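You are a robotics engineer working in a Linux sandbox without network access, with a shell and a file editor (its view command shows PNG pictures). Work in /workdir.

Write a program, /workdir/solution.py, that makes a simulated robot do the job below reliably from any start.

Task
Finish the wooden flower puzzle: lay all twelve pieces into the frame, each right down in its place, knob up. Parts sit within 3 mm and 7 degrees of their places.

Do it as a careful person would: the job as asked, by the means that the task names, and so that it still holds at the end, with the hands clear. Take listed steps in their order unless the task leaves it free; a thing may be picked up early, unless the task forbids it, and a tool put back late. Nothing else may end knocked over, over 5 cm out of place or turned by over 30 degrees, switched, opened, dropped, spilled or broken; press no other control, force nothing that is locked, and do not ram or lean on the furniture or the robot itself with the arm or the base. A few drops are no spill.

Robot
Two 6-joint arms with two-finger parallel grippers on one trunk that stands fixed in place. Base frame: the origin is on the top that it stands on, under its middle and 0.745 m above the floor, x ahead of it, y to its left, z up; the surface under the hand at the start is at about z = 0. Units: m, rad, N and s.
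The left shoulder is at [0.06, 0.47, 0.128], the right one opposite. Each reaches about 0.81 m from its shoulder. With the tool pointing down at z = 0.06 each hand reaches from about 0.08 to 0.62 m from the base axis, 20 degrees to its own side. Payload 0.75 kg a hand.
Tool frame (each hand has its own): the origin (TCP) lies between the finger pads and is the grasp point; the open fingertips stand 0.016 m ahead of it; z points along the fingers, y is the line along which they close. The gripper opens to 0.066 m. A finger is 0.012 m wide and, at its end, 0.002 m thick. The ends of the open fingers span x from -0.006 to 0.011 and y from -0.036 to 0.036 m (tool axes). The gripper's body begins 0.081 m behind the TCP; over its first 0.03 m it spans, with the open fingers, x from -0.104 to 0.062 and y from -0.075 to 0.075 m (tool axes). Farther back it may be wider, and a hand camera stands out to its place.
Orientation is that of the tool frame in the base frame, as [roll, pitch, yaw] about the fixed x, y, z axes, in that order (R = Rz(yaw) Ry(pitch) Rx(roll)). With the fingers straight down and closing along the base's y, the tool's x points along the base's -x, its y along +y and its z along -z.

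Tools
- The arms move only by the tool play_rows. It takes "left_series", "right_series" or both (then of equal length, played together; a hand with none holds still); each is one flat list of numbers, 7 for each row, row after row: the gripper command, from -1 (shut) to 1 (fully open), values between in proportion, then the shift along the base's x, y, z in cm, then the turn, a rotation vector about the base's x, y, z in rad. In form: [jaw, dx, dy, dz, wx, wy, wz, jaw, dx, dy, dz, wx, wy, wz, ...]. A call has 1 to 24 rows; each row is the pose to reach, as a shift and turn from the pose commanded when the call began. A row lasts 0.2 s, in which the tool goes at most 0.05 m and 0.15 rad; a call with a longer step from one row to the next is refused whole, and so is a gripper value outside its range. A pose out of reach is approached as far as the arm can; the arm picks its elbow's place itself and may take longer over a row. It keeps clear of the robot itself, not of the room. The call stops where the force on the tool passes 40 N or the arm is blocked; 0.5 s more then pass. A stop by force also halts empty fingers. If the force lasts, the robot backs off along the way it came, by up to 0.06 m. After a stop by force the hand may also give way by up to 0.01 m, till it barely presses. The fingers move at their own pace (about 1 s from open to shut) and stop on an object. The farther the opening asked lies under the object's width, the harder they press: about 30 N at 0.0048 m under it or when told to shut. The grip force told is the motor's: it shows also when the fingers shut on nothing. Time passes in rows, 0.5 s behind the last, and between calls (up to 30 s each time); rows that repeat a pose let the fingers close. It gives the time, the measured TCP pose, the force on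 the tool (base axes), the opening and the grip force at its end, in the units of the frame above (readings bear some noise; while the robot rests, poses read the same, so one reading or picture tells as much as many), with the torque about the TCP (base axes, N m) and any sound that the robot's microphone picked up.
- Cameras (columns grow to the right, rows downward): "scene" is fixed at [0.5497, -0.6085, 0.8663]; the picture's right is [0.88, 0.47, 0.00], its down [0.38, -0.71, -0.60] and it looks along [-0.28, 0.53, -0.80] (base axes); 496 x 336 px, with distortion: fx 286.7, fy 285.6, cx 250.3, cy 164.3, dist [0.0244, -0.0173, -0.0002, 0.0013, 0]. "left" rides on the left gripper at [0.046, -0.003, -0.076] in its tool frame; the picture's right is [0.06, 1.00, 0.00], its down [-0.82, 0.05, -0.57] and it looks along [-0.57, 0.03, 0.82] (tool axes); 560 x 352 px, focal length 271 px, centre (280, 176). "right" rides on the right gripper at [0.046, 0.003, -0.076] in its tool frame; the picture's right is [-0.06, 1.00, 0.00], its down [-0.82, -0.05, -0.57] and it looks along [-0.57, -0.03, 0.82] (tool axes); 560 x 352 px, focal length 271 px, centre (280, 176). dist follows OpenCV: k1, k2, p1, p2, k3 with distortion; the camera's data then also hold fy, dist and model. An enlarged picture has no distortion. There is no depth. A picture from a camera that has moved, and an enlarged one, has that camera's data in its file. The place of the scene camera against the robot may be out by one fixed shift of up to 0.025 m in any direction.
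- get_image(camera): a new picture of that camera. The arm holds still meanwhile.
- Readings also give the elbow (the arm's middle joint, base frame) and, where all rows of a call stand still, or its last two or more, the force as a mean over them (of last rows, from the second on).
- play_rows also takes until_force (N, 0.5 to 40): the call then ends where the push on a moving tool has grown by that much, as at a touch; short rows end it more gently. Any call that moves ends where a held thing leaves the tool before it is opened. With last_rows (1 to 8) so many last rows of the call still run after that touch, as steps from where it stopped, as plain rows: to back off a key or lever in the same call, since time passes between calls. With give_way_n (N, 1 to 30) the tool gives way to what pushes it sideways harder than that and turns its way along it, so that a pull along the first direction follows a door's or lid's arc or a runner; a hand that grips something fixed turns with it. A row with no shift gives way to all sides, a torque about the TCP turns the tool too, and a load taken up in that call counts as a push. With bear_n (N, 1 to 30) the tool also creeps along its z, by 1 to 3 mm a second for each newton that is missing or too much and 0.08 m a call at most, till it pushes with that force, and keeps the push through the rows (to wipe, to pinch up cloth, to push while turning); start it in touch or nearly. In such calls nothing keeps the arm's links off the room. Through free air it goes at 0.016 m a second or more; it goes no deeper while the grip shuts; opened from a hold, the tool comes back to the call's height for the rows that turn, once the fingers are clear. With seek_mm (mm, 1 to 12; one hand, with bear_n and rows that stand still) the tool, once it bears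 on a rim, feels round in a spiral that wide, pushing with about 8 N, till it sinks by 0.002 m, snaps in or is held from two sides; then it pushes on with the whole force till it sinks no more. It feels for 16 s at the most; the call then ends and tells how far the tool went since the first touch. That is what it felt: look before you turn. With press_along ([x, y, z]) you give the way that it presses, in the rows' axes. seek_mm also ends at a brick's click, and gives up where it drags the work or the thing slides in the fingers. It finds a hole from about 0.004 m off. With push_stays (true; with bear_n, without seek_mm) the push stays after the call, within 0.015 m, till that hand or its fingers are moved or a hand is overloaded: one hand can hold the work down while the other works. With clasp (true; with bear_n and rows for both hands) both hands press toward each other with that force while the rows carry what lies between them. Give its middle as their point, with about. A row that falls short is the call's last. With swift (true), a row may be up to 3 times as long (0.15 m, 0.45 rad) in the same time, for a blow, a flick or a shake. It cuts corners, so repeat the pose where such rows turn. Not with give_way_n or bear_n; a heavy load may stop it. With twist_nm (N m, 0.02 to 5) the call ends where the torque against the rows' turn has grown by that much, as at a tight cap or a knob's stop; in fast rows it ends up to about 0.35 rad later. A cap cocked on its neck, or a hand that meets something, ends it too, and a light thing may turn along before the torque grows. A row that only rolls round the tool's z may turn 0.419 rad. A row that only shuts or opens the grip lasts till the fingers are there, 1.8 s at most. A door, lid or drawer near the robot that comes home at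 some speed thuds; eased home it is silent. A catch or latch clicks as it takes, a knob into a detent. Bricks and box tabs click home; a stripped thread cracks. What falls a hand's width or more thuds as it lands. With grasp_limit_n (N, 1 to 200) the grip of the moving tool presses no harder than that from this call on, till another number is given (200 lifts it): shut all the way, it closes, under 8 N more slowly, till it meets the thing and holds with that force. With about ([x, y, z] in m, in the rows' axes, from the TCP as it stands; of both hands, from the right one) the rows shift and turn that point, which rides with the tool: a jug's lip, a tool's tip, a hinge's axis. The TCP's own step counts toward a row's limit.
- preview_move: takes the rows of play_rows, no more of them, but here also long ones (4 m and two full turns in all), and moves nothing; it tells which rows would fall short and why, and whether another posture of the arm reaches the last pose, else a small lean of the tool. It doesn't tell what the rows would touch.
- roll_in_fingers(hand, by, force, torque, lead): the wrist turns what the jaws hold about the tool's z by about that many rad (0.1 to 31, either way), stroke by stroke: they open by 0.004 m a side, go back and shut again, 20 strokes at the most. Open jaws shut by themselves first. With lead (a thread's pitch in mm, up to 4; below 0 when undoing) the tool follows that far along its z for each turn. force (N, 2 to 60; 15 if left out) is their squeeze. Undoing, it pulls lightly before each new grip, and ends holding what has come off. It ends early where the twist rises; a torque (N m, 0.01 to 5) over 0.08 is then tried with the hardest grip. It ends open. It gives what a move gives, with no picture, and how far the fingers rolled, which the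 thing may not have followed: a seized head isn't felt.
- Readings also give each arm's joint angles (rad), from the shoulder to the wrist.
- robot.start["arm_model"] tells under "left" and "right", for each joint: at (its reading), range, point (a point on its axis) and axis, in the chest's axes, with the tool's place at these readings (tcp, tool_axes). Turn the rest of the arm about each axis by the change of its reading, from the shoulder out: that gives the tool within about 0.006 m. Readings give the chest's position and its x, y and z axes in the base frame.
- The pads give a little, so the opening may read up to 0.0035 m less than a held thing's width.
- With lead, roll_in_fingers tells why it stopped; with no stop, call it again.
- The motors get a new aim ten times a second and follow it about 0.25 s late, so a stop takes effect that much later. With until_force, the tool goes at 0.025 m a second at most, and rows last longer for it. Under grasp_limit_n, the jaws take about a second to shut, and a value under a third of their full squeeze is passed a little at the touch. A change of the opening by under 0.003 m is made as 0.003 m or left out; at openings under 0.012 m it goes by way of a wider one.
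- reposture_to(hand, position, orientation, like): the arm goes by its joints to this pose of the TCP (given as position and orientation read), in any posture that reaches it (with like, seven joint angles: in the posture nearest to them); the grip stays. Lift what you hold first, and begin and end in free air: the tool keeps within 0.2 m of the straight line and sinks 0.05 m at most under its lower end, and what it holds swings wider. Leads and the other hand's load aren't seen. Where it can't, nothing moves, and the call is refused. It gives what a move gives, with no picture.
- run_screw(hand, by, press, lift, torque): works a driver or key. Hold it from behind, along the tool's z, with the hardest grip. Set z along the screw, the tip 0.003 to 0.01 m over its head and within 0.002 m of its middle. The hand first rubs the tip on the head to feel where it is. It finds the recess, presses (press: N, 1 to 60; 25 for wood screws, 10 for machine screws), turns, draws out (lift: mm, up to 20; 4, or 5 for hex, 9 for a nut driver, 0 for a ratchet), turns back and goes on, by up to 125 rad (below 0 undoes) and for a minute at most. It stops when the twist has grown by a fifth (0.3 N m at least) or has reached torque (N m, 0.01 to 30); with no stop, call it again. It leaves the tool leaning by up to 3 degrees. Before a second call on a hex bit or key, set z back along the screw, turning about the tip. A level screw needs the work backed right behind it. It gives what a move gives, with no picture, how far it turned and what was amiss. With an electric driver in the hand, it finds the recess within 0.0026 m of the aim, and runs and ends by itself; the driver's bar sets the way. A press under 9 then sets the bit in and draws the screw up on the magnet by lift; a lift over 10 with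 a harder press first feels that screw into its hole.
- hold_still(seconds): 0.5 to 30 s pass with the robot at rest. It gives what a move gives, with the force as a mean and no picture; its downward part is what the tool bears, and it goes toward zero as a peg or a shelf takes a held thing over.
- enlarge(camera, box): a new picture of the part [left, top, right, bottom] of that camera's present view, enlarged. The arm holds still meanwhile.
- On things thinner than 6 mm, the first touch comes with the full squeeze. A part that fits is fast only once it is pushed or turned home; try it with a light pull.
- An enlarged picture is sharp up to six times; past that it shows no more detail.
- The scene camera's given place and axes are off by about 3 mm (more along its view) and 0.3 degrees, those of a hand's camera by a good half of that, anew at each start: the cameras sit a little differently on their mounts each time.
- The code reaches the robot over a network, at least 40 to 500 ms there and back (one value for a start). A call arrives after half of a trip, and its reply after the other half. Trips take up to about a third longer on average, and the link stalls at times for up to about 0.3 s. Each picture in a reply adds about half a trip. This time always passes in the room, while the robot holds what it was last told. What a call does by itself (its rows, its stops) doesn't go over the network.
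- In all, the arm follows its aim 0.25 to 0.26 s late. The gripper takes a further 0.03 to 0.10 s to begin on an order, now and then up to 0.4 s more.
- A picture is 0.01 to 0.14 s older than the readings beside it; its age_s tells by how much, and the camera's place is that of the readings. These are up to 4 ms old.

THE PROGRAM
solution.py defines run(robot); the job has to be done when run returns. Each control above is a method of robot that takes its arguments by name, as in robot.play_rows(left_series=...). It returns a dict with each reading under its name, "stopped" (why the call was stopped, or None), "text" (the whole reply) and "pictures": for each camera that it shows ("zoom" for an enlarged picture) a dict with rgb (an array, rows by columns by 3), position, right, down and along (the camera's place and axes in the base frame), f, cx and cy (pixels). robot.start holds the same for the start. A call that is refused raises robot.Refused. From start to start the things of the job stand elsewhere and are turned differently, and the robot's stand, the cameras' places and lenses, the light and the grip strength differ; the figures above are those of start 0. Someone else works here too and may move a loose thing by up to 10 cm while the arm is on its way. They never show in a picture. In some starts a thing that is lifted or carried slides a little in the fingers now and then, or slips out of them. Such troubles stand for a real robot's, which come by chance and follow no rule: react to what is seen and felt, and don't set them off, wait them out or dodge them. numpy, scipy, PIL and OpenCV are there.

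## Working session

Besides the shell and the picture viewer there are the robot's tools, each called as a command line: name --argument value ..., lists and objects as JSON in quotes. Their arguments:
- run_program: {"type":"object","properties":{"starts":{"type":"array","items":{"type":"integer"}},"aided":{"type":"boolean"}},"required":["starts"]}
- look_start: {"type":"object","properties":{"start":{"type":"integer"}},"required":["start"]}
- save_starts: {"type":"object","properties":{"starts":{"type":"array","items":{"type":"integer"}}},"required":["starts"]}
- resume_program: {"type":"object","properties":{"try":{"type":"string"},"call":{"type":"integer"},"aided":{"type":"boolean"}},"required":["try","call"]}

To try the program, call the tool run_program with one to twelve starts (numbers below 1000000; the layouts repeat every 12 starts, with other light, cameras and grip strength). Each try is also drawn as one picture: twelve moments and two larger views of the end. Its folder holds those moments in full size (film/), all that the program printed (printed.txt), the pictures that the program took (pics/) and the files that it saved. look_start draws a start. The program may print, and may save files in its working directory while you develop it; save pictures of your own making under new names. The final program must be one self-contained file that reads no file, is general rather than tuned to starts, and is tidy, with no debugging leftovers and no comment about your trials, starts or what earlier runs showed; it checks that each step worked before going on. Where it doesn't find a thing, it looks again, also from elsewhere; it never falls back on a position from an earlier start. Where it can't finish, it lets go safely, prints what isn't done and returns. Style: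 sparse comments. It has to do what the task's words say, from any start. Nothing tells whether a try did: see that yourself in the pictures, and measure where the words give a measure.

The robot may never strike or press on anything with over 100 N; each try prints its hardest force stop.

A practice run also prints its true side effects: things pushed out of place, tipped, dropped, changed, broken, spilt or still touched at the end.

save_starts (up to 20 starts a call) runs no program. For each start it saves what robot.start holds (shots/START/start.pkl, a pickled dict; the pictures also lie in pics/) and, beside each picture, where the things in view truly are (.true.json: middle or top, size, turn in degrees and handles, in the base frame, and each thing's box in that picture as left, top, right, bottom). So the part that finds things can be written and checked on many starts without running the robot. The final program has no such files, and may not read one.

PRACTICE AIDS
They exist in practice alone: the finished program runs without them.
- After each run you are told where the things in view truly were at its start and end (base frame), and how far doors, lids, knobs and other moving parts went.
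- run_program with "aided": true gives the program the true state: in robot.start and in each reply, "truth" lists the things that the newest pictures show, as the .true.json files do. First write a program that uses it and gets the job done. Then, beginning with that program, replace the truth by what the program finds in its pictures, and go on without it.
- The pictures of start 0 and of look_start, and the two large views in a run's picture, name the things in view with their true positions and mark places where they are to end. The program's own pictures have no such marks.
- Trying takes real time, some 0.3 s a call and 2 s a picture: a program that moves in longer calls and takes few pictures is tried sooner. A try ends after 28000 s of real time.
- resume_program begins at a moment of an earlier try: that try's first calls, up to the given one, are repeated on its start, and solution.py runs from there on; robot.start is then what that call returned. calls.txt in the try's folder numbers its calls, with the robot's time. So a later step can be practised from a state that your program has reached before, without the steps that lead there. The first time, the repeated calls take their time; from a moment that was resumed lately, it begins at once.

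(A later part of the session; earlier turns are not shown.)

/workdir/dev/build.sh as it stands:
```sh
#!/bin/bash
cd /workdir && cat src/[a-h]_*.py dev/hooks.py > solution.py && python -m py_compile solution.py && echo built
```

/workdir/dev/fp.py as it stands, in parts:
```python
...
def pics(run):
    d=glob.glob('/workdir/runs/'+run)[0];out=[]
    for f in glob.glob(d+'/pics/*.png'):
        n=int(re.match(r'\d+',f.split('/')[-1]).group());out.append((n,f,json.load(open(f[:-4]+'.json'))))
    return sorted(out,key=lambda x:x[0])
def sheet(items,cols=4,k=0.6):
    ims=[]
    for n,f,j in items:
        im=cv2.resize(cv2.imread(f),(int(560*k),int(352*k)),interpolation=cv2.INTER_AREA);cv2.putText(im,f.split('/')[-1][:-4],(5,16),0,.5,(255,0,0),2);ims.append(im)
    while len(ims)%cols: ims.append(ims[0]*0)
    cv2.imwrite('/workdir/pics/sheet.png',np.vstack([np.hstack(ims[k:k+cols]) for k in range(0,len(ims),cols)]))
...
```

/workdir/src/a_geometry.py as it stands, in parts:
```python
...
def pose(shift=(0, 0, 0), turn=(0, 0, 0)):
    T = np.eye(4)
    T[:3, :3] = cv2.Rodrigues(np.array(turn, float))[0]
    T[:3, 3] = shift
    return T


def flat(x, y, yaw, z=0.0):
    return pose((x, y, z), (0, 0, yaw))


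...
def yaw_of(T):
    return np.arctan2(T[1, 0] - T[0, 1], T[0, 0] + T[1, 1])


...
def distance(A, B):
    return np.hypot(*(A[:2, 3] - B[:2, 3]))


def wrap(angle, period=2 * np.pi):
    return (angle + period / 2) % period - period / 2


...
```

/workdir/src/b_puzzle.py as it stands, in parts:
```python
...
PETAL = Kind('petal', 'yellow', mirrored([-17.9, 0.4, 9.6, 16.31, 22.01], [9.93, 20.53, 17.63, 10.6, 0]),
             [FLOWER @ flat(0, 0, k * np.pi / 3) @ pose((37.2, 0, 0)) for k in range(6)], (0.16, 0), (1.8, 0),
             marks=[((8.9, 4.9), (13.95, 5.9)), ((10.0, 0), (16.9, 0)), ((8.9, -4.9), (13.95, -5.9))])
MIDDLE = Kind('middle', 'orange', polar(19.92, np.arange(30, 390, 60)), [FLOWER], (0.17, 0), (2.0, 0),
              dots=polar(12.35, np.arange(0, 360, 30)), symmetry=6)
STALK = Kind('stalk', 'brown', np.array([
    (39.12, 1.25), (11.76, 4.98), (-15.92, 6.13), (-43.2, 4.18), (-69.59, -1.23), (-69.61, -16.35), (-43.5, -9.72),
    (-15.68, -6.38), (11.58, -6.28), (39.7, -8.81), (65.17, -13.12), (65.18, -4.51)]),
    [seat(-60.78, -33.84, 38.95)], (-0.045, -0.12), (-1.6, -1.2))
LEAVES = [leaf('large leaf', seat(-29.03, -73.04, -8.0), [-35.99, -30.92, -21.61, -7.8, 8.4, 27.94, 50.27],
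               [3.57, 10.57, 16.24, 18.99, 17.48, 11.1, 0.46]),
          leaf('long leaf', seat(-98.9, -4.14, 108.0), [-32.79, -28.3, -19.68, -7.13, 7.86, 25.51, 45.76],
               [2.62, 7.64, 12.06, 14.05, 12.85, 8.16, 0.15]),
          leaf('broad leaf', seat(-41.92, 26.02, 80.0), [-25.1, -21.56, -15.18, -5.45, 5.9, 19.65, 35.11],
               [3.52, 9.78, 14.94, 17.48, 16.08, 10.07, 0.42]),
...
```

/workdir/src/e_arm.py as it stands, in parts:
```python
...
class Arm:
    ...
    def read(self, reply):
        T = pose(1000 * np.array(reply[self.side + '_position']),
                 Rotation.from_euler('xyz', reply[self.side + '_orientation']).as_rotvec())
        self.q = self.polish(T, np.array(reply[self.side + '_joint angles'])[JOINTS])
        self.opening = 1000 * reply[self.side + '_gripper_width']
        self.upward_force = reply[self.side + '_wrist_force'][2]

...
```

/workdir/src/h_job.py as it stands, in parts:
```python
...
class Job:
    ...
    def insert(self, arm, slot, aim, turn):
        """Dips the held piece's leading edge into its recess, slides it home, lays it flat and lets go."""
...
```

run_program --starts '[300,301,302,303,304,305,306,307,308,309,310,311]'

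```text
start 300: the program ran to its end; ended at 1486 s after 1213 calls; force stops 0; side effects: none; picture: runs/035_start300/film.png
truly, at the start (base frame, m): puzzle frame middle [0.308, -0.021, 0.009], turned 162.0 degrees; yellow petal piece middle [0.463, 0.173, 0.022], turned 125.0 degrees; yellow petal piece middle [0.344, 0.272, 0.022], turned 84.0 degrees; yellow petal piece middle [0.192, 0.367, 0.019], turned -60.0 degrees; yellow petal piece middle [0.465, -0.424, 0.022], turned 158.0 degrees; yellow petal piece middle [0.354, -0.411, 0.022], turned 24.0 degrees; yellow petal piece middle [0.232, -0.272, 0.022], turned 174.0 degrees; orange middle piece middle [0.353, -0.3, 0.022], turned -80.0 degrees; large leaf piece middle [0.327, 0.386, 0.022], turned 124.0 degrees; long leaf piece middle [0.457, -0.295, 0.022], turned 151.0 degrees; broad leaf piece middle [0.202, -0.416, 0.018], turned -175.0 degrees; small leaf piece middle [0.253, 0.256, 0.022], turned -54.0 degrees; brown stalk piece middle [0.415, 0.318, 0.022], turned -80.0 degrees; puzzle parts board middle [0.334, 0.275, 0.004], turned -85.0 degrees; puzzle pieces board middle [0.35, -0.333, 0.004], turned -92.0 degrees
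truly, at the end (base frame, m): puzzle frame middle [0.304, -0.025, 0.009], turned 161.0 degrees; yellow petal piece middle [0.243, 0.001, 0.027], turned 62.0 degrees; yellow petal piece middle [0.203, -0.001, 0.027], turned 122.0 degrees; yellow petal piece middle [0.185, -0.037, 0.027], turned -177.0 degrees; yellow petal piece middle [0.245, -0.068, 0.027], turned -57.0 degrees; yellow petal piece middle [0.264, -0.033, 0.027], turned 2.0 degrees; yellow petal piece middle [0.206, -0.07, 0.027], turned -117.0 degrees; orange middle piece middle [0.224, -0.034, 0.027], turned 62.0 degrees; large leaf piece middle [0.349, 0.038, 0.027], turned 153.0 degrees; long leaf piece middle [0.399, -0.06, 0.027], turned -91.0 degrees; broad leaf piece middle [0.333, -0.068, 0.027], turned -119.0 degrees; small leaf piece middle [0.286, 0.026, 0.027], turned 141.0 degrees; brown stalk piece middle [0.374, -0.007, 0.027], turned -160.0 degrees; puzzle pieces board middle [0.35, -0.333, 0.004], turned -92.0 degrees; puzzle parts board middle [0.334, 0.275, 0.004], turned -85.0 degrees; yellow t-shirt middle [0.305, -0.586, 0.028], its own corners (two of the hem, then the upper outer ends) [[0.242, -0.568, 0.002], [0.271, -0.655, 0.002], [0.301, -0.682, 0.001], [0.261, -0.504, 0.001]], the middle of its top edge [0.405, -0.607, 0.002], 20% lying open
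All twelve pieces lie in their places.

start 301: the program ran to its end; ended at 1749 s after 1037 calls; force stops 0; side effects: none; picture: runs/035_start301/film.png
truly, at the start (base frame, m): puzzle frame middle [0.354, -0.009, 0.009], turned -90.0 degrees; yellow petal piece middle [0.46, 0.185, 0.022], turned -115.0 degrees; yellow petal piece middle [0.357, 0.24, 0.022], turned 1.0 degrees; yellow petal piece middle [0.112, 0.242, 0.014], turned 118.0 degrees; yellow petal piece middle [0.471, -0.391, 0.022], turned -8.0 degrees; yellow petal piece middle [0.34, -0.44, 0.022], turned 59.0 degrees; yellow petal piece middle [0.228, -0.279, 0.022], turned 52.0 degrees; orange middle piece middle [0.372, -0.33, 0.022], turned -144.0 degrees; large leaf piece middle [0.355, 0.352, 0.022], turned 130.0 degrees; long leaf piece middle [0.481, -0.271, 0.019], turned -120.0 degrees; broad leaf piece middle [0.249, -0.388, 0.022], turned -38.0 degrees; small leaf piece middle [0.281, 0.245, 0.022], turned 165.0 degrees; brown stalk piece middle [0.435, 0.312, 0.022], turned -85.0 degrees; puzzle parts board middle [0.35, 0.275, 0.004], turned -90.0 degrees; puzzle pieces board middle [0.347, -0.329, 0.004], turned -89.0 degrees
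truly, at the end (base frame, m): puzzle frame middle [0.348, -0.012, 0.009], turned -91.0 degrees; yellow petal piece middle [0.408, -0.054, 0.027], turned 50.0 degrees; yellow petal piece middle [0.369, -0.047, 0.027], turned 111.0 degrees; yellow petal piece middle [0.344, -0.078, 0.027], turned 171.0 degrees; yellow petal piece middle [0.422, -0.091, 0.027], turned -9.0 degrees; yellow petal piece middle [0.358, -0.115, 0.027], turned -129.0 degrees; yellow petal piece middle [0.397, -0.121, 0.027], turned -69.0 degrees; orange middle piece middle [0.383, -0.085, 0.027], turned -129.0 degrees; large leaf piece middle [0.275, 0.011, 0.027], turned -99.0 degrees; long leaf piece middle [0.353, 0.09, 0.027], turned 17.0 degrees; broad leaf piece middle [0.38, 0.029, 0.027], turned -11.0 degrees; small leaf piece middle [0.307, -0.045, 0.027], turned -111.0 degrees; brown stalk piece middle [0.31, 0.049, 0.027], turned -52.0 degrees; puzzle pieces board middle [0.347, -0.329, 0.004], turned -89.0 degrees; puzzle parts board middle [0.35, 0.275, 0.004], turned -90.0 degrees; yellow t-shirt middle [0.305, -0.586, 0.028], its own corners (two of the hem, then the upper outer ends) [[0.242, -0.568, 0.002], [0.271, -0.655, 0.002], [0.301, -0.682, 0.001], [0.261, -0.504, 0.001]], the middle of its top edge [0.405, -0.607, 0.002], 20% lying open
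Setback: the petal is not where it was
Setback: the petal is not where it was
All twelve pieces lie in their places.

start 302: the program ran to its end; ended at 1275 s after 1057 calls; force stops 0; side effects: none; picture: runs/035_start302/film.png
truly, at the start (base frame, m): puzzle frame middle [0.334, -0.009, 0.009], turned -176.0 degrees; yellow petal piece middle [0.439, 0.213, 0.022], turned 81.0 degrees; yellow petal piece middle [0.36, 0.159, 0.022], turned 40.0 degrees; yellow petal piece middle [0.257, 0.384, 0.022], turned -71.0 degrees; yellow petal piece middle [0.485, -0.421, 0.019], turned 96.0 degrees; yellow petal piece middle [0.368, -0.377, 0.022], turned 103.0 degrees; orange middle piece middle [0.35, -0.245, 0.022], turned -80.0 degrees; large leaf piece middle [0.394, 0.276, 0.022], turned 7.0 degrees; long leaf piece middle [0.454, -0.297, 0.022], turned 116.0 degrees; small leaf piece middle [0.254, 0.243, 0.022], turned 70.0 degrees; brown stalk piece middle [0.457, 0.38, 0.022], turned -38.0 degrees; puzzle parts board middle [0.332, 0.279, 0.004], turned -90.0 degrees; puzzle pieces board middle [0.35, -0.315, 0.004], turned -90.0 degrees
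truly, at the end (base frame, m): puzzle frame middle [0.329, -0.005, 0.009], turned -177.0 degrees; yellow petal piece middle [0.261, -0.006, 0.027], turned 84.0 degrees; yellow petal piece middle [0.223, -0.061, 0.027], turned -155.0 degrees; yellow petal piece middle [0.29, -0.067, 0.027], turned -35.0 degrees; yellow petal piece middle [0.294, -0.028, 0.027], turned 25.0 degrees; yellow petal piece middle [0.255, -0.084, 0.027], turned -95.0 degrees; orange middle piece middle [0.258, -0.045, 0.027], turned 145.0 degrees; large leaf piece middle [0.347, 0.071, 0.027], turned 175.0 degrees; long leaf piece middle [0.43, -0.002, 0.027], turned -68.0 degrees; broad leaf piece middle [0.371, -0.034, 0.027], turned -97.0 degrees; small leaf piece middle [0.292, 0.035, 0.027], turned 163.0 degrees; brown stalk piece middle [0.386, 0.038, 0.027], turned -138.0 degrees; puzzle pieces board middle [0.35, -0.315, 0.004], turned -90.0 degrees; puzzle parts board middle [0.332, 0.279, 0.004], turned -90.0 degrees; yellow t-shirt middle [0.305, -0.586, 0.028], its own corners (two of the hem, then the upper outer ends) [[0.242, -0.568, 0.002], [0.271, -0.655, 0.002], [0.301, -0.682, 0.001], [0.261, -0.504, 0.001]], the middle of its top edge [0.405, -0.607, 0.002], 20% lying open
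All twelve pieces lie in their places.

start 303: the program ran to its end; ended at 1182 s after 962 calls; force stops 0; side effects: none; picture: runs/035_start303/film.png
truly, at the start (base frame, m): puzzle frame middle [0.371, -0.035, 0.009], turned 3.0 degrees; yellow petal piece middle [0.452, 0.213, 0.022], turned -3.0 degrees; yellow petal piece middle [0.348, 0.29, 0.022], turned 151.0 degrees; yellow petal piece middle [0.26, 0.369, 0.022], turned 91.0 degrees; yellow petal piece middle [0.419, -0.411, 0.022], turned 96.0 degrees; yellow petal piece middle [0.352, -0.34, 0.022], turned -3.0 degrees; yellow petal piece middle [0.233, -0.268, 0.022], turned 97.0 degrees; orange middle piece middle [0.327, -0.213, 0.022], turned 139.0 degrees; large leaf piece middle [0.342, 0.411, 0.02], turned 129.0 degrees; long leaf piece middle [0.438, -0.287, 0.022], turned -37.0 degrees; broad leaf piece middle [0.206, -0.358, 0.018], turned 46.0 degrees; small leaf piece middle [0.243, 0.273, 0.022], turned -112.0 degrees; brown stalk piece middle [0.462, 0.348, 0.021], turned -126.0 degrees; puzzle parts board middle [0.335, 0.279, 0.004], turned -90.0 degrees; puzzle pieces board middle [0.346, -0.305, 0.004], turned -88.0 degrees
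truly, at the end (base frame, m): puzzle frame middle [0.369, -0.036, 0.009], turned 4.0 degrees; yellow petal piece middle [0.441, 0.045, 0.027], turned 86.0 degrees; yellow petal piece middle [0.474, 0.023, 0.027], turned 26.0 degrees; yellow petal piece middle [0.405, 0.027, 0.027], turned 146.0 degrees; yellow petal piece middle [0.435, -0.034, 0.027], turned -94.0 degrees; yellow petal piece middle [0.403, -0.012, 0.027], turned -154.0 degrees; yellow petal piece middle [0.471, -0.016, 0.027], turned -34.0 degrees; orange middle piece middle [0.439, 0.006, 0.027], turned 146.0 degrees; large leaf piece middle [0.353, -0.111, 0.027], turned -4.0 degrees; long leaf piece middle [0.268, -0.04, 0.027], turned 112.0 degrees; broad leaf piece middle [0.326, -0.007, 0.027], turned 84.0 degrees; small leaf piece middle [0.406, -0.075, 0.027], turned -16.0 degrees; brown stalk piece middle [0.313, -0.08, 0.027], turned 43.0 degrees; puzzle pieces board middle [0.346, -0.305, 0.004], turned -88.0 degrees; puzzle parts board middle [0.335, 0.279, 0.004], turned -90.0 degrees; yellow t-shirt middle [0.305, -0.586, 0.028], its own corners (two of the hem, then the upper outer ends) [[0.242, -0.568, 0.002], [0.271, -0.655, 0.002], [0.301, -0.682, 0.001], [0.261, -0.504, 0.001]], the middle of its top edge [0.405, -0.607, 0.002], 20% lying open
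Setback: a move was cut short: out of reach
All twelve pieces lie in their places.

start 304: the program ran to its end; ended at 1471 s after 1031 calls; force stops 0; side effects: none; picture: runs/035_start304/film.png
truly, at the start (base frame, m): puzzle frame middle [0.33, 0.08, 0.009], turned -90.0 degrees; yellow petal piece middle [0.482, 0.283, 0.022], turned -166.0 degrees; yellow petal piece middle [0.356, 0.318, 0.022], turned -156.0 degrees; yellow petal piece middle [0.276, 0.514, 0.02], turned -17.0 degrees; yellow petal piece middle [0.429, -0.283, 0.022], turned 110.0 degrees; yellow petal piece middle [0.355, -0.305, 0.022], turned -78.0 degrees; yellow petal piece middle [0.083, -0.185, 0.014], turned 129.0 degrees; orange middle piece middle [0.35, -0.145, 0.022], turned -80.0 degrees; large leaf piece middle [0.357, 0.407, 0.022], turned -65.0 degrees; long leaf piece middle [0.406, -0.092, 0.022], turned -176.0 degrees; broad leaf piece middle [0.281, -0.271, 0.022], turned -143.0 degrees; small leaf piece middle [0.275, 0.376, 0.022], turned 91.0 degrees; brown stalk piece middle [0.45, 0.5, 0.022], turned 101.0 degrees; yellow t-shirt middle [0.305, -0.486, 0.028], its own corners (two of the hem, then the upper outer ends) [[0.242, -0.468, 0.002], [0.271, -0.555, 0.002], [0.301, -0.582, 0.001], [0.261, -0.404, 0.001]], the middle of its top edge [0.405, -0.507, 0.002], 20% lying open; puzzle pieces board middle [0.35, -0.215, 0.004], turned -90.0 degrees; puzzle parts board middle [0.35, 0.388, 0.004], turned -86.0 degrees
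truly, at the end (base frame, m): puzzle frame middle [0.328, 0.077, 0.009], turned -91.0 degrees; yellow petal piece middle [0.388, 0.036, 0.027], turned 51.0 degrees; yellow petal piece middle [0.349, 0.042, 0.027], turned 111.0 degrees; yellow petal piece middle [0.338, -0.026, 0.027], turned -129.0 degrees; yellow petal piece middle [0.377, -0.032, 0.027], turned -69.0 degrees; yellow petal piece middle [0.324, 0.011, 0.027], turned 171.0 degrees; yellow petal piece middle [0.402, -0.001, 0.027], turned -10.0 degrees; orange middle piece middle [0.362, 0.004, 0.027], turned -9.0 degrees; large leaf piece middle [0.255, 0.1, 0.027], turned -99.0 degrees; long leaf piece middle [0.332, 0.179, 0.027], turned 17.0 degrees; broad leaf piece middle [0.36, 0.118, 0.027], turned -10.0 degrees; small leaf piece middle [0.286, 0.044, 0.027], turned -111.0 degrees; brown stalk piece middle [0.289, 0.137, 0.027], turned -52.0 degrees; yellow t-shirt middle [0.305, -0.486, 0.028], its own corners (two of the hem, then the upper outer ends) [[0.242, -0.468, 0.002], [0.271, -0.555, 0.002], [0.301, -0.582, 0.001], [0.261, -0.404, 0.001]], the middle of its top edge [0.405, -0.507, 0.002], 20% lying open; puzzle parts board middle [0.35, 0.388, 0.004], turned -86.0 degrees; puzzle pieces board middle [0.35, -0.215, 0.004], turned -90.0 degrees
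All twelve pieces lie in their places.

start 305: the program ran to its end; ended at 1457 s after 1160 calls; force stops 0; side effects: none; picture: runs/035_start305/film.png
truly, at the start (base frame, m): puzzle frame middle [0.331, -0.028, 0.009], turned -86.0 degrees; yellow petal piece middle [0.434, 0.226, 0.022], turned -102.0 degrees; yellow petal piece middle [0.342, 0.173, 0.022], turned -120.0 degrees; yellow petal piece middle [0.208, 0.35, 0.017], turned 129.0 degrees; yellow petal piece middle [0.322, -0.431, 0.022], turned -84.0 degrees; yellow petal piece middle [0.252, -0.322, 0.022], turned 63.0 degrees; orange middle piece middle [0.35, -0.245, 0.022], turned -80.0 degrees; large leaf piece middle [0.316, 0.339, 0.022], turned 45.0 degrees; long leaf piece middle [0.469, -0.289, 0.022], turned -15.0 degrees; broad leaf piece middle [0.145, -0.327, 0.014], turned 52.0 degrees; small leaf piece middle [0.132, 0.246, 0.014], turned -3.0 degrees; brown stalk piece middle [0.484, 0.356, 0.021], turned 23.0 degrees; puzzle pieces board middle [0.35, -0.315, 0.004], turned -90.0 degrees; puzzle parts board middle [0.352, 0.282, 0.004], turned -89.0 degrees
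truly, at the end (base frame, m): puzzle frame middle [0.329, -0.027, 0.009], turned -87.0 degrees; yellow petal piece middle [0.352, -0.061, 0.027], turned 115.0 degrees; yellow petal piece middle [0.392, -0.064, 0.027], turned 55.0 degrees; yellow petal piece middle [0.33, -0.094, 0.027], turned 175.0 degrees; yellow petal piece middle [0.346, -0.129, 0.027], turned -125.0 degrees; yellow petal piece middle [0.386, -0.133, 0.027], turned -65.0 degrees; yellow petal piece middle [0.408, -0.101, 0.027], turned -6.0 degrees; orange middle piece middle [0.369, -0.098, 0.027], turned 116.0 degrees; large leaf piece middle [0.254, -0.01, 0.027], turned -95.0 degrees; long leaf piece middle [0.326, 0.074, 0.027], turned 21.0 degrees; broad leaf piece middle [0.358, 0.015, 0.027], turned -7.0 degrees; small leaf piece middle [0.29, -0.064, 0.027], turned -107.0 degrees; brown stalk piece middle [0.287, 0.03, 0.027], turned -48.0 degrees; puzzle pieces board middle [0.35, -0.315, 0.004], turned -90.0 degrees; puzzle parts board middle [0.352, 0.282, 0.004], turned -89.0 degrees; yellow t-shirt middle [0.305, -0.586, 0.028], its own corners (two of the hem, then the upper outer ends) [[0.242, -0.568, 0.002], [0.271, -0.655, 0.002], [0.301, -0.682, 0.001], [0.261, -0.504, 0.001]], the middle of its top edge [0.405, -0.607, 0.002], 20% lying open
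All twelve pieces lie in their places.

start 306: the program ran to its end; ended at 1755 s after 1323 calls; force stops 0; side effects: none; picture: runs/035_start306/film.png
truly, at the start (base frame, m): puzzle frame middle [0.342, -0.009, 0.009], turned -7.0 degrees; yellow petal piece middle [0.46, 0.182, 0.022], turned -24.0 degrees; yellow petal piece middle [0.384, 0.237, 0.022], turned -177.0 degrees; yellow petal piece middle [0.207, 0.341, 0.014], turned -41.0 degrees; yellow petal piece middle [0.483, -0.447, 0.019], turned -18.0 degrees; yellow petal piece middle [0.354, -0.403, 0.022], turned -58.0 degrees; yellow petal piece middle [0.241, -0.254, 0.022], turned 47.0 degrees; orange middle piece middle [0.378, -0.18, 0.019], turned 47.0 degrees; large leaf piece middle [0.318, 0.321, 0.022], turned 96.0 degrees; long leaf piece middle [0.465, -0.252, 0.022], turned -178.0 degrees; broad leaf piece middle [0.225, -0.341, 0.022], turned 150.0 degrees; small leaf piece middle [0.233, 0.271, 0.022], turned -47.0 degrees; brown stalk piece middle [0.479, 0.363, 0.022], turned -44.0 degrees; puzzle parts board middle [0.349, 0.281, 0.004], turned -93.0 degrees; puzzle pieces board middle [0.35, -0.315, 0.004], turned -90.0 degrees
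truly, at the end (base frame, m): puzzle frame middle [0.338, -0.005, 0.009], turned -7.0 degrees; yellow petal piece middle [0.424, 0.06, 0.027], turned 75.0 degrees; yellow petal piece middle [0.376, 0.011, 0.027], turned -165.0 degrees; yellow petal piece middle [0.452, 0.032, 0.027], turned 15.0 degrees; yellow petal piece middle [0.386, 0.05, 0.027], turned 135.0 degrees; yellow petal piece middle [0.442, -0.006, 0.027], turned -45.0 degrees; yellow petal piece middle [0.404, -0.016, 0.027], turned -105.0 degrees; orange middle piece middle [0.415, 0.023, 0.027], turned 15.0 degrees; large leaf piece middle [0.308, -0.076, 0.027], turned -15.0 degrees; long leaf piece middle [0.239, 0.009, 0.027], turned 101.0 degrees; broad leaf piece middle [0.302, 0.03, 0.027], turned 73.0 degrees; small leaf piece middle [0.368, -0.051, 0.027], turned -26.0 degrees; brown stalk piece middle [0.275, -0.038, 0.027], turned 32.0 degrees; puzzle pieces board middle [0.35, -0.315, 0.004], turned -90.0 degrees; puzzle parts board middle [0.349, 0.281, 0.004], turned -93.0 degrees; yellow t-shirt middle [0.305, -0.586, 0.028], its own corners (two of the hem, then the upper outer ends) [[0.242, -0.568, 0.002], [0.271, -0.655, 0.002], [0.301, -0.682, 0.001], [0.261, -0.504, 0.001]], the middle of its top edge [0.405, -0.607, 0.002], 20% lying open
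All twelve pieces lie in their places.

start 307: the program ran to its end; ended at 1321 s after 1009 calls; force stops 0; side effects: none; picture: runs/035_start307/film.png
truly, at the start (base frame, m): puzzle frame middle [0.326, -0.017, 0.009], turned -87.0 degrees; yellow petal piece middle [0.473, 0.172, 0.019], turned 103.0 degrees; yellow petal piece middle [0.356, 0.186, 0.022], turned -31.0 degrees; yellow petal piece middle [0.236, 0.321, 0.022], turned -23.0 degrees; yellow petal piece middle [0.468, -0.394, 0.022], turned -30.0 degrees; yellow petal piece middle [0.361, -0.368, 0.022], turned -4.0 degrees; yellow petal piece middle [0.262, -0.311, 0.022], turned 23.0 degrees; orange middle piece middle [0.348, -0.23, 0.022], turned -101.0 degrees; large leaf piece middle [0.346, 0.336, 0.022], turned -64.0 degrees; long leaf piece middle [0.48, -0.32, 0.022], turned 175.0 degrees; broad leaf piece middle [0.206, -0.382, 0.018], turned -160.0 degrees; small leaf piece middle [0.257, 0.244, 0.022], turned 71.0 degrees; brown stalk piece middle [0.418, 0.321, 0.022], turned -84.0 degrees; puzzle parts board middle [0.334, 0.282, 0.004], turned -89.0 degrees; puzzle pieces board middle [0.356, -0.333, 0.004], turned -89.0 degrees
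truly, at the end (base frame, m): puzzle frame middle [0.324, -0.013, 0.009], turned -86.0 degrees; yellow petal piece middle [0.387, -0.05, 0.027], turned 56.0 degrees; yellow petal piece middle [0.348, -0.048, 0.027], turned 114.0 degrees; yellow petal piece middle [0.326, -0.08, 0.027], turned 175.0 degrees; yellow petal piece middle [0.343, -0.115, 0.027], turned -125.0 degrees; yellow petal piece middle [0.404, -0.086, 0.027], turned -4.0 degrees; yellow petal piece middle [0.382, -0.118, 0.027], turned -64.0 degrees; orange middle piece middle [0.365, -0.084, 0.027], turned 115.0 degrees; large leaf piece middle [0.249, 0.003, 0.027], turned -94.0 degrees; long leaf piece middle [0.32, 0.088, 0.027], turned 22.0 degrees; broad leaf piece middle [0.353, 0.03, 0.027], turned -6.0 degrees; small leaf piece middle [0.285, -0.05, 0.027], turned -107.0 degrees; brown stalk piece middle [0.281, 0.043, 0.027], turned -47.0 degrees; puzzle pieces board middle [0.356, -0.333, 0.004], turned -89.0 degrees; puzzle parts board middle [0.334, 0.282, 0.004], turned -89.0 degrees; yellow t-shirt middle [0.305, -0.586, 0.028], its own corners (two of the hem, then the upper outer ends) [[0.242, -0.568, 0.002], [0.271, -0.655, 0.002], [0.301, -0.682, 0.001], [0.261, -0.504, 0.001]], the middle of its top edge [0.405, -0.607, 0.002], 20% lying open
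All twelve pieces lie in their places.

start 308: the program ran to its end; ended at 1341 s after 1007 calls; force stops 0; side effects: none; picture: runs/035_start308/film.png
truly, at the start (base frame, m): puzzle frame middle [0.341, -0.006, 0.009], turned 17.0 degrees; yellow petal piece middle [0.46, 0.185, 0.022], turned -27.0 degrees; yellow petal piece middle [0.378, 0.241, 0.022], turned -156.0 degrees; yellow petal piece middle [0.267, 0.398, 0.022], turned 36.0 degrees; yellow petal piece middle [0.428, -0.398, 0.022], turned 167.0 degrees; yellow petal piece middle [0.386, -0.31, 0.022], turned 24.0 degrees; yellow petal piece middle [0.269, -0.262, 0.022], turned -110.0 degrees; orange middle piece middle [0.356, -0.2, 0.022], turned -144.0 degrees; large leaf piece middle [0.381, 0.363, 0.022], turned 74.0 degrees; long leaf piece middle [0.469, -0.297, 0.022], turned -165.0 degrees; broad leaf piece middle [0.204, -0.394, 0.014], turned -67.0 degrees; small leaf piece middle [0.263, 0.276, 0.022], turned 4.0 degrees; brown stalk piece middle [0.49, 0.341, 0.02], turned 30.0 degrees; puzzle parts board middle [0.35, 0.275, 0.004], turned -90.0 degrees; puzzle pieces board middle [0.35, -0.315, 0.004], turned -90.0 degrees
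truly, at the end (base frame, m): puzzle frame middle [0.341, -0.003, 0.009], turned 17.0 degrees; yellow petal piece middle [0.429, 0.077, 0.027], turned 39.0 degrees; yellow petal piece middle [0.436, 0.038, 0.027], turned -21.0 degrees; yellow petal piece middle [0.392, 0.091, 0.027], turned 99.0 degrees; yellow petal piece middle [0.362, 0.066, 0.027], turned 159.0 degrees; yellow petal piece middle [0.405, 0.013, 0.027], turned -82.0 degrees; yellow petal piece middle [0.368, 0.027, 0.027], turned -141.0 degrees; orange middle piece middle [0.399, 0.053, 0.027], turned 39.0 degrees; large leaf piece middle [0.342, -0.08, 0.027], turned 9.0 degrees; long leaf piece middle [0.244, -0.031, 0.027], turned 125.0 degrees; broad leaf piece middle [0.292, 0.015, 0.027], turned 98.0 degrees; small leaf piece middle [0.385, -0.033, 0.027], turned -3.0 degrees; brown stalk piece middle [0.296, -0.058, 0.027], turned 56.0 degrees; puzzle pieces board middle [0.35, -0.315, 0.004], turned -90.0 degrees; puzzle parts board middle [0.35, 0.275, 0.004], turned -90.0 degrees; yellow t-shirt middle [0.305, -0.586, 0.028], its own corners (two of the hem, then the upper outer ends) [[0.242, -0.568, 0.002], [0.271, -0.655, 0.002], [0.301, -0.682, 0.001], [0.261, -0.504, 0.001]], the middle of its top edge [0.405, -0.607, 0.002], 20% lying open
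All twelve pieces lie in their places.

start 309: the program ran to its end; ended at 1394 s after 989 calls; force stops 0; side effects: none; picture: runs/035_start309/film.png
truly, at the start (base frame, m): puzzle frame middle [0.403, -0.021, 0.009], turned 12.0 degrees; yellow petal piece middle [0.446, 0.19, 0.022], turned 45.0 degrees; yellow petal piece middle [0.362, 0.221, 0.022], turned 1.0 degrees; yellow petal piece middle [0.212, 0.332, 0.018], turned 89.0 degrees; yellow petal piece middle [0.445, -0.414, 0.022], turned -56.0 degrees; yellow petal piece middle [0.342, -0.431, 0.022], turned 69.0 degrees; yellow petal piece middle [0.213, -0.259, 0.018], turned 145.0 degrees; orange middle piece middle [0.358, -0.297, 0.022], turned 147.0 degrees; large leaf piece middle [0.349, 0.375, 0.022], turned 104.0 degrees; long leaf piece middle [0.429, -0.266, 0.022], turned -115.0 degrees; broad leaf piece middle [0.206, -0.358, 0.018], turned 180.0 degrees; small leaf piece middle [0.249, 0.256, 0.022], turned 75.0 degrees; brown stalk piece middle [0.484, 0.288, 0.022], turned 37.0 degrees; puzzle parts board middle [0.356, 0.27, 0.004], turned -85.0 degrees; puzzle pieces board middle [0.35, -0.315, 0.004], turned -90.0 degrees
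truly, at the end (base frame, m): puzzle frame middle [0.399, -0.022, 0.009], turned 13.0 degrees; yellow petal piece middle [0.458, 0.068, 0.027], turned 94.0 degrees; yellow petal piece middle [0.493, 0.052, 0.027], turned 35.0 degrees; yellow petal piece middle [0.425, 0.046, 0.027], turned 155.0 degrees; yellow petal piece middle [0.429, 0.007, 0.027], turned -145.0 degrees; yellow petal piece middle [0.464, -0.01, 0.027], turned -85.0 degrees; yellow petal piece middle [0.497, 0.013, 0.027], turned -25.0 degrees; orange middle piece middle [0.461, 0.028, 0.027], turned 95.0 degrees; large leaf piece middle [0.395, -0.099, 0.027], turned 5.0 degrees; long leaf piece middle [0.3, -0.043, 0.027], turned 121.0 degrees; broad leaf piece middle [0.352, -0.001, 0.027], turned 93.0 degrees; small leaf piece middle [0.442, -0.055, 0.027], turned -6.0 degrees; brown stalk piece middle [0.35, -0.074, 0.027], turned 52.0 degrees; puzzle pieces board middle [0.35, -0.315, 0.004], turned -90.0 degrees; puzzle parts board middle [0.356, 0.27, 0.004], turned -85.0 degrees; yellow t-shirt middle [0.305, -0.586, 0.028], its own corners (two of the hem, then the upper outer ends) [[0.242, -0.568, 0.002], [0.271, -0.655, 0.002], [0.301, -0.682, 0.001], [0.261, -0.504, 0.001]], the middle of its top edge [0.405, -0.607, 0.002], 20% lying open
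All twelve pieces lie in their places.

start 310: the program ran to its end; ended at 1182 s after 1054 calls; force stops 0; side effects: none; picture: runs/035_start310/film.png
truly, at the start (base frame, m): puzzle frame middle [0.318, -0.02, 0.009], turned -89.0 degrees; yellow petal piece middle [0.443, 0.198, 0.022], turned 43.0 degrees; yellow petal piece middle [0.359, 0.209, 0.022], turned -157.0 degrees; yellow petal piece middle [0.241, 0.389, 0.022], turned 71.0 degrees; yellow petal piece middle [0.468, -0.381, 0.022], turned 8.0 degrees; yellow petal piece middle [0.402, -0.427, 0.022], turned 89.0 degrees; yellow petal piece middle [0.154, -0.292, 0.014], turned 58.0 degrees; orange middle piece middle [0.363, -0.295, 0.022], turned -87.0 degrees; large leaf piece middle [0.381, 0.336, 0.022], turned 67.0 degrees; long leaf piece middle [0.442, -0.3, 0.022], turned -154.0 degrees; broad leaf piece middle [0.268, -0.367, 0.022], turned -108.0 degrees; small leaf piece middle [0.272, 0.263, 0.022], turned 72.0 degrees; brown stalk piece middle [0.487, 0.331, 0.02], turned 117.0 degrees; puzzle parts board middle [0.355, 0.279, 0.004], turned -87.0 degrees; puzzle pieces board middle [0.35, -0.315, 0.004], turned -90.0 degrees
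truly, at the end (base frame, m): puzzle frame middle [0.313, -0.014, 0.009], turned -89.0 degrees; yellow petal piece middle [0.374, -0.054, 0.027], turned 53.0 degrees; yellow petal piece middle [0.31, -0.081, 0.027], turned 173.0 degrees; yellow petal piece middle [0.334, -0.049, 0.027], turned 113.0 degrees; yellow petal piece middle [0.365, -0.122, 0.027], turned -67.0 degrees; yellow petal piece middle [0.326, -0.117, 0.027], turned -128.0 degrees; yellow petal piece middle [0.389, -0.09, 0.027], turned -7.0 degrees; orange middle piece middle [0.349, -0.085, 0.027], turned 113.0 degrees; large leaf piece middle [0.239, 0.007, 0.027], turned -98.0 degrees; long leaf piece middle [0.314, 0.087, 0.027], turned 19.0 degrees; broad leaf piece middle [0.344, 0.028, 0.027], turned -9.0 degrees; small leaf piece middle [0.272, -0.049, 0.027], turned -110.0 degrees; brown stalk piece middle [0.273, 0.045, 0.027], turned -50.0 degrees; puzzle pieces board middle [0.35, -0.315, 0.004], turned -90.0 degrees; puzzle parts board middle [0.354, 0.279, 0.004], turned -87.0 degrees; yellow t-shirt middle [0.305, -0.586, 0.028], its own corners (two of the hem, then the upper outer ends) [[0.242, -0.568, 0.002], [0.271, -0.655, 0.002], [0.301, -0.682, 0.001], [0.261, -0.504, 0.001]], the middle of its top edge [0.405, -0.607, 0.002], 20% lying open
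All twelve pieces lie in their places.

start 311: the program ran to its end; ended at 1441 s after 955 calls; force stops 0; side effects: none; picture: runs/035_start311/film.png
truly, at the start (base frame, m): puzzle frame middle [0.323, -0.021, 0.009], turned -88.0 degrees; yellow petal piece middle [0.434, 0.189, 0.022], turned 40.0 degrees; yellow petal piece middle [0.35, 0.204, 0.022], turned -160.0 degrees; yellow petal piece middle [0.256, 0.4, 0.022], turned 30.0 degrees; yellow petal piece middle [0.433, -0.367, 0.022], turned -127.0 degrees; yellow petal piece middle [0.361, -0.424, 0.022], turned -28.0 degrees; yellow petal piece middle [0.161, -0.355, 0.014], turned -159.0 degrees; orange middle piece middle [0.354, -0.252, 0.022], turned -79.0 degrees; large leaf piece middle [0.321, 0.283, 0.022], turned 8.0 degrees; long leaf piece middle [0.433, -0.271, 0.022], turned -114.0 degrees; broad leaf piece middle [0.277, -0.385, 0.022], turned 111.0 degrees; small leaf piece middle [0.162, 0.29, 0.014], turned -82.0 degrees; brown stalk piece middle [0.399, 0.346, 0.022], turned -93.0 degrees; puzzle parts board middle [0.35, 0.275, 0.004], turned -90.0 degrees; puzzle pieces board middle [0.355, -0.322, 0.004], turned -89.0 degrees
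truly, at the end (base frame, m): puzzle frame middle [0.322, -0.021, 0.009], turned -88.0 degrees; yellow petal piece middle [0.344, -0.056, 0.027], turned 114.0 degrees; yellow petal piece middle [0.321, -0.088, 0.027], turned 175.0 degrees; yellow petal piece middle [0.383, -0.06, 0.027], turned 54.0 degrees; yellow petal piece middle [0.399, -0.096, 0.027], turned -6.0 degrees; yellow petal piece middle [0.376, -0.128, 0.027], turned -67.0 degrees; yellow petal piece middle [0.336, -0.124, 0.027], turned -127.0 degrees; orange middle piece middle [0.36, -0.093, 0.027], turned 173.0 degrees; large leaf piece middle [0.247, -0.002, 0.027], turned -96.0 degrees; long leaf piece middle [0.321, 0.08, 0.027], turned 19.0 degrees; broad leaf piece middle [0.352, 0.021, 0.027], turned -9.0 degrees; small leaf piece middle [0.281, -0.057, 0.027], turned -108.0 degrees; brown stalk piece middle [0.28, 0.037, 0.027], turned -49.0 degrees; puzzle pieces board middle [0.355, -0.322, 0.004], turned -89.0 degrees; puzzle parts board middle [0.35, 0.275, 0.004], turned -90.0 degrees; yellow t-shirt middle [0.305, -0.586, 0.028], its own corners (two of the hem, then the upper outer ends) [[0.242, -0.568, 0.002], [0.271, -0.655, 0.002], [0.301, -0.682, 0.001], [0.261, -0.504, 0.001]], the middle of its top edge [0.405, -0.607, 0.002], 20% lying open
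Setback: the broad leaf is not under the hand
Setback: the broad leaf is not where it was
All twelve pieces lie in their places.
```

```bash
cd /workdir; ls runs/035_start302 runs/035_start302/film; ls runs/035_start302/pics | tail -24; cat dev/fp.py; grep -n -i "reach" runs/035_start303/calls.txt | head
```

```text
runs/035_start302:
calls.txt
film
film.png
pics
printed.txt
solution.py

runs/035_start302/film:
00_0s.png
01_46s.png
02_92s.png
03_151s.png
04_211s.png
05_298s.png
06_415s.png
07_576s.png
08_762s.png
09_944s.png
10_1106s.png
11_1275s.png
940_zoom.json
940_zoom.png
941_zoom.json
941_zoom.png
942_zoom.json
942_zoom.png
946_right.json
946_right.png
947_zoom.json
947_zoom.png
952_zoom.json
952_zoom.png
956_zoom.json
956_zoom.png
961_zoom.json
961_zoom.png
962_right.json
962_right.png
973_zoom.json
973_zoom.png
974_zoom.json
974_zoom.png
975_zoom.json
975_zoom.png
import sys,glob,json,cv2,numpy as np,re
def pics(run):
    d=glob.glob('/workdir/runs/'+run)[0];out=[]
    for f in glob.glob(d+'/pics/*.png'):
        n=int(re.match(r'\d+',f.split('/')[-1]).group());out.append((n,f,json.load(open(f[:-4]+'.json'))))
    return sorted(out,key=lambda x:x[0])
def sheet(items,cols=4,k=0.6):
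    ims=[]
    for n,f,j in items:
        im=cv2.resize(cv2.imread(f),(int(560*k),int(352*k)),interpolation=cv2.INTER_AREA);cv2.putText(im,f.split('/')[-1][:-4],(5,16),0,.5,(255,0,0),2);ims.append(im)
    while len(ims)%cols: ims.append(ims[0]*0)
    cv2.imwrite('/workdir/pics/sheet.png',np.vstack([np.hstack(ims[k:k+cols]) for k in range(0,len(ims),cols)]))
if __name__=='__main__':
    P=pics(sys.argv[1]);w=[int(v) for v in sys.argv[2].split(',')]
    sheet([p for p in P if p[0] in w],int(sys.argv[3]),float(sys.argv[4]))
```

View /workdir/runs/035_start302/film.png

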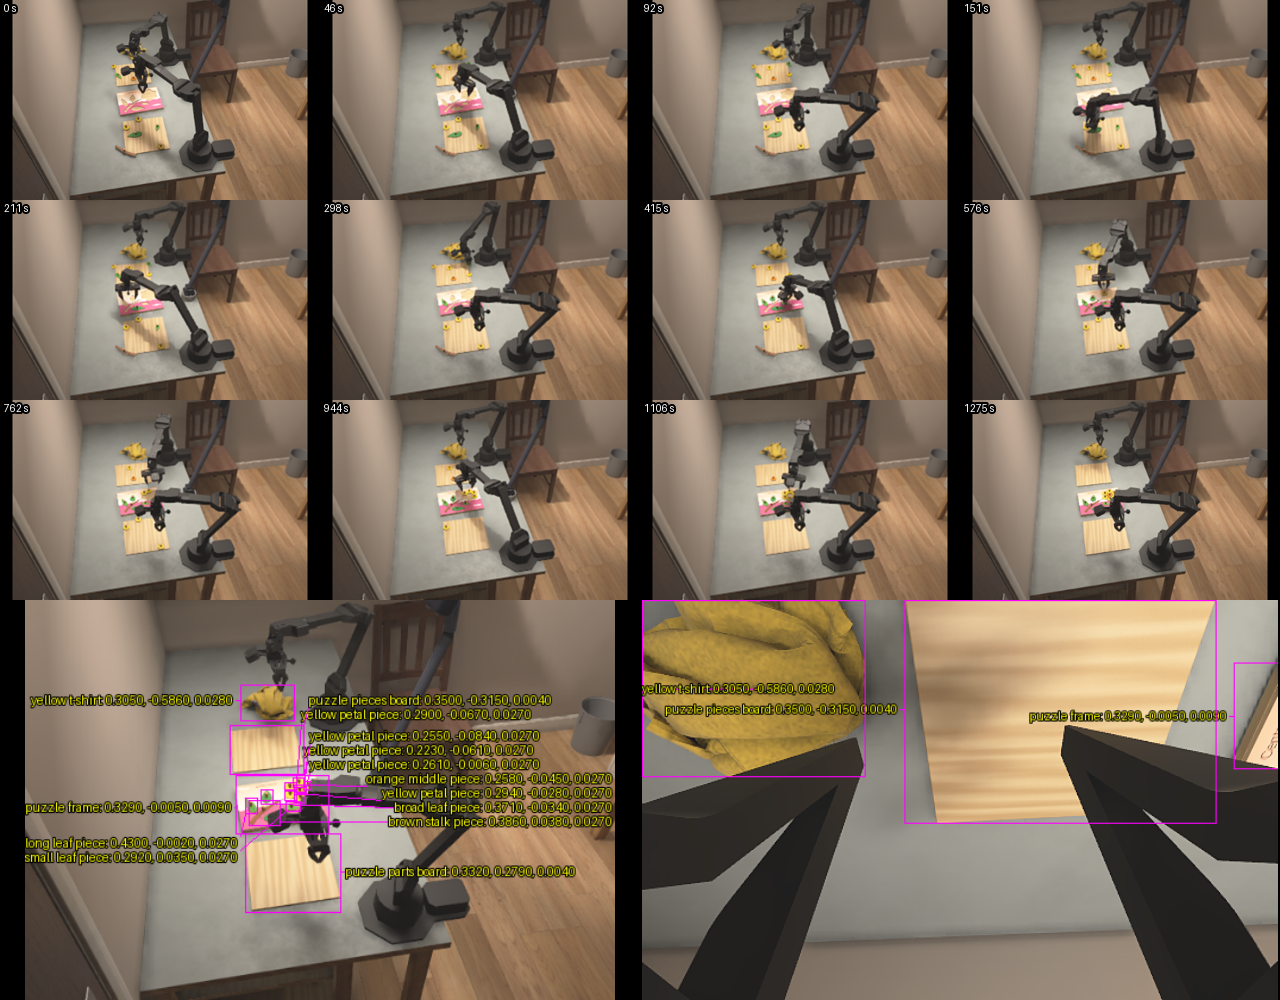

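```bash
cd /workdir && ls runs/035_start302/pics/*.png | sed 's/.*\///' | sort -n | tail -26 | tr '\n' ' '; python - <<'E'
import sys;sys.path.insert(0,'/workdir/dev')
from fp import *
P=pics('035_start302');sheet(P[-16:],4,0.6)
E
```

```text
1030_right.png 1031_zoom.png 1036_zoom.png 1039_zoom.png 1045_zoom.png 1046_right.png 1057_zoom.png 1058_zoom.png 1059_zoom.png 1093_right.png 1094_zoom.png 1095_zoom.png 1096_zoom.png 1097_zoom.png 1099_right.png 1100_zoom.png 1101_zoom.png 1103_right.png 1104_zoom.png 1106_right.png 1107_zoom.png 1110_left.png 1111_zoom.png 1112_zoom.png 1113_zoom.png 1114_zoom.png 
```

View /workdir/pics/sheet.png

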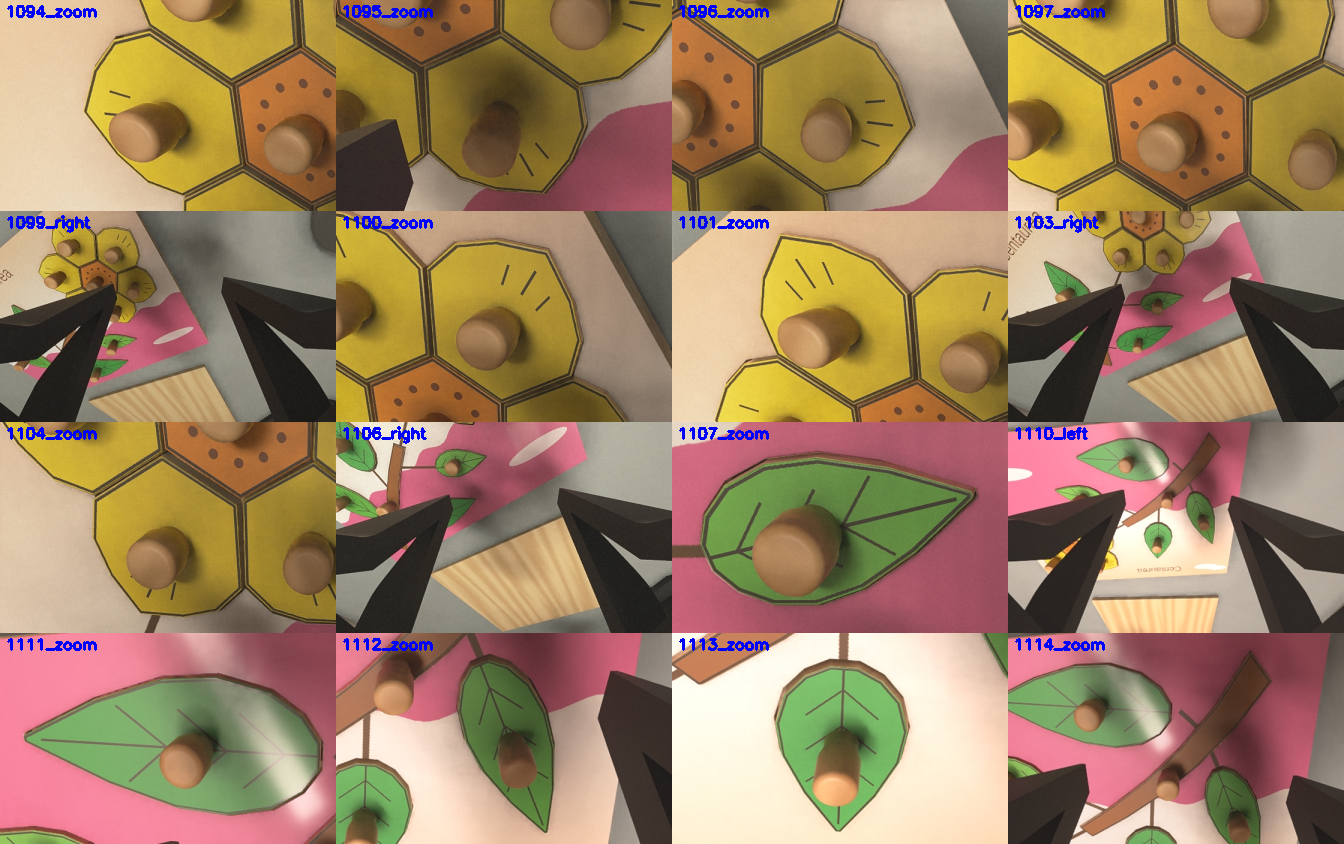

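```bash
cd /workdir && cat > dev/meas.py <<'E'
import sys;sys.path.insert(0,'/workdir/dev')
from lib import *
# frame | petals | middle, large, long, broad, small, stalk
D={300:"304 -25 161|243 1 62,203 -1 122,185 -37 -177,245 -68 -57,264 -33 2,206 -70 -117|224 -34 62,349 38 153,399 -60 -91,333 -68 -119,286 26 141,374 -7 -160",
301:"348 -12 -91|408 -54 50,369 -47 111,344 -78 171,422 -91 -9,358 -115 -129,397 -121 -69|383 -85 -129,275 11 -99,353 90 17,380 29 -11,307 -45 -111,310 49 -52",
302:"329 -5 -177|261 -6 84,223 -61 -155,290 -67 -35,294 -28 25,255 -84 -95|258 -45 145,347 71 175,430 -2 -68,371 -34 -97,292 35 163,386 38 -138",
303:"369 -36 4|441 45 86,474 23 26,405 27 146,435 -34 -94,403 -12 -154,471 -16 -34|439 6 146,353 -111 -4,268 -40 112,326 -7 84,406 -75 -16,313 -80 43",
304:"328 77 -91|388 36 51,349 42 111,338 -26 -129,377 -32 -69,324 11 171,402 -1 -10|362 4 -9,255 100 -99,332 179 17,360 118 -10,286 44 -111,289 137 -52",
305:"329 -27 -87|352 -61 115,392 -64 55,330 -94 175,346 -129 -125,386 -133 -65,408 -101 -6|369 -98 116,254 -10 -95,326 74 21,358 15 -7,290 -64 -107,287 30 -48",
306:"338 -5 -7|424 60 75,376 11 -165,452 32 15,386 50 135,442 -6 -45,404 -16 -105|415 23 15,308 -76 -15,239 9 101,302 30 73,368 -51 -26,275 -38 32",
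307:"324 -13 -86|387 -50 56,348 -48 114,326 -80 175,343 -115 -125,404 -86 -4,382 -118 -64|365 -84 115,249 3 -94,320 88 22,353 30 -6,285 -50 -107,281 43 -47",
308:"341 -3 17|429 77 39,436 38 -21,392 91 99,362 66 159,405 13 -82,368 27 -141|399 53 39,342 -80 9,244 -31 125,292 15 98,385 -33 -3,296 -58 56",
309:"399 -22 13|458 68 94,493 52 35,425 46 155,429 7 -145,464 -10 -85,497 13 -25|461 28 95,395 -99 5,300 -43 121,352 -1 93,442 -55 -6,350 -74 52",
310:"313 -14 -89|374 -54 53,310 -81 173,334 -49 113,365 -122 -67,326 -117 -128,389 -90 -7|349 -85 113,239 7 -98,314 87 19,344 28 -9,272 -49 -110,273 45 -50",
311:"322 -21 -88|344 -56 114,321 -88 175,383 -60 54,399 -96 -6,376 -128 -67,336 -124 -127|360 -93 173,247 -2 -96,321 80 19,352 21 -9,281 -57 -108,280 37 -49"}
def P(s): x,y,a=map(float,s.split());return flat(x,y,np.radians(a))
for n,s in D.items():
    f,p,o=s.split('|');F=P(f)
    items=[(PETAL,P(v)) for v in p.split(',')]+list(zip([MIDDLE]+LEAVES+[STALK],map(P,o.split(','))))
    E=[]
    for k,T in items:
        mid=(k.outline.min(0)+k.outline.max(0))/2
        e=min((distance(F@pl@pose((*mid,0)),T),abs(np.degrees(wrap(yaw_of(F@pl)-yaw_of(T),2*np.pi/k.symmetry)))) for pl in k.places)
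        E.append(e)
    print(n,len(E),'largest shift %.1f mm, largest turn %.1f deg'%tuple(np.max(E,0)))
E
python dev/meas.py; python - <<'E'
import re
L=open('/workdir/runs/035_start303/calls.txt').read().split('\n');print([l for l in L if len(l.split())>4][:5])
E
```

```text
300 12 largest shift 1.9 mm, largest turn 1.0 deg
301 12 largest shift 1.7 mm, largest turn 1.0 deg
302 11 largest shift 1.4 mm, largest turn 1.0 deg
303 12 largest shift 1.2 mm, largest turn 0.0 deg
304 12 largest shift 1.3 mm, largest turn 1.0 deg
305 12 largest shift 1.1 mm, largest turn 1.0 deg
306 12 largest shift 1.5 mm, largest turn 1.0 deg
307 12 largest shift 1.6 mm, largest turn 2.0 deg
308 12 largest shift 1.3 mm, largest turn 1.0 deg
309 12 largest shift 1.3 mm, largest turn 1.0 deg
310 12 largest shift 1.4 mm, largest turn 1.0 deg
311 12 largest shift 1.5 mm, largest turn 1.0 deg
[]
```

```bash
cd /workdir && dev/build.sh
```

```text
built
```

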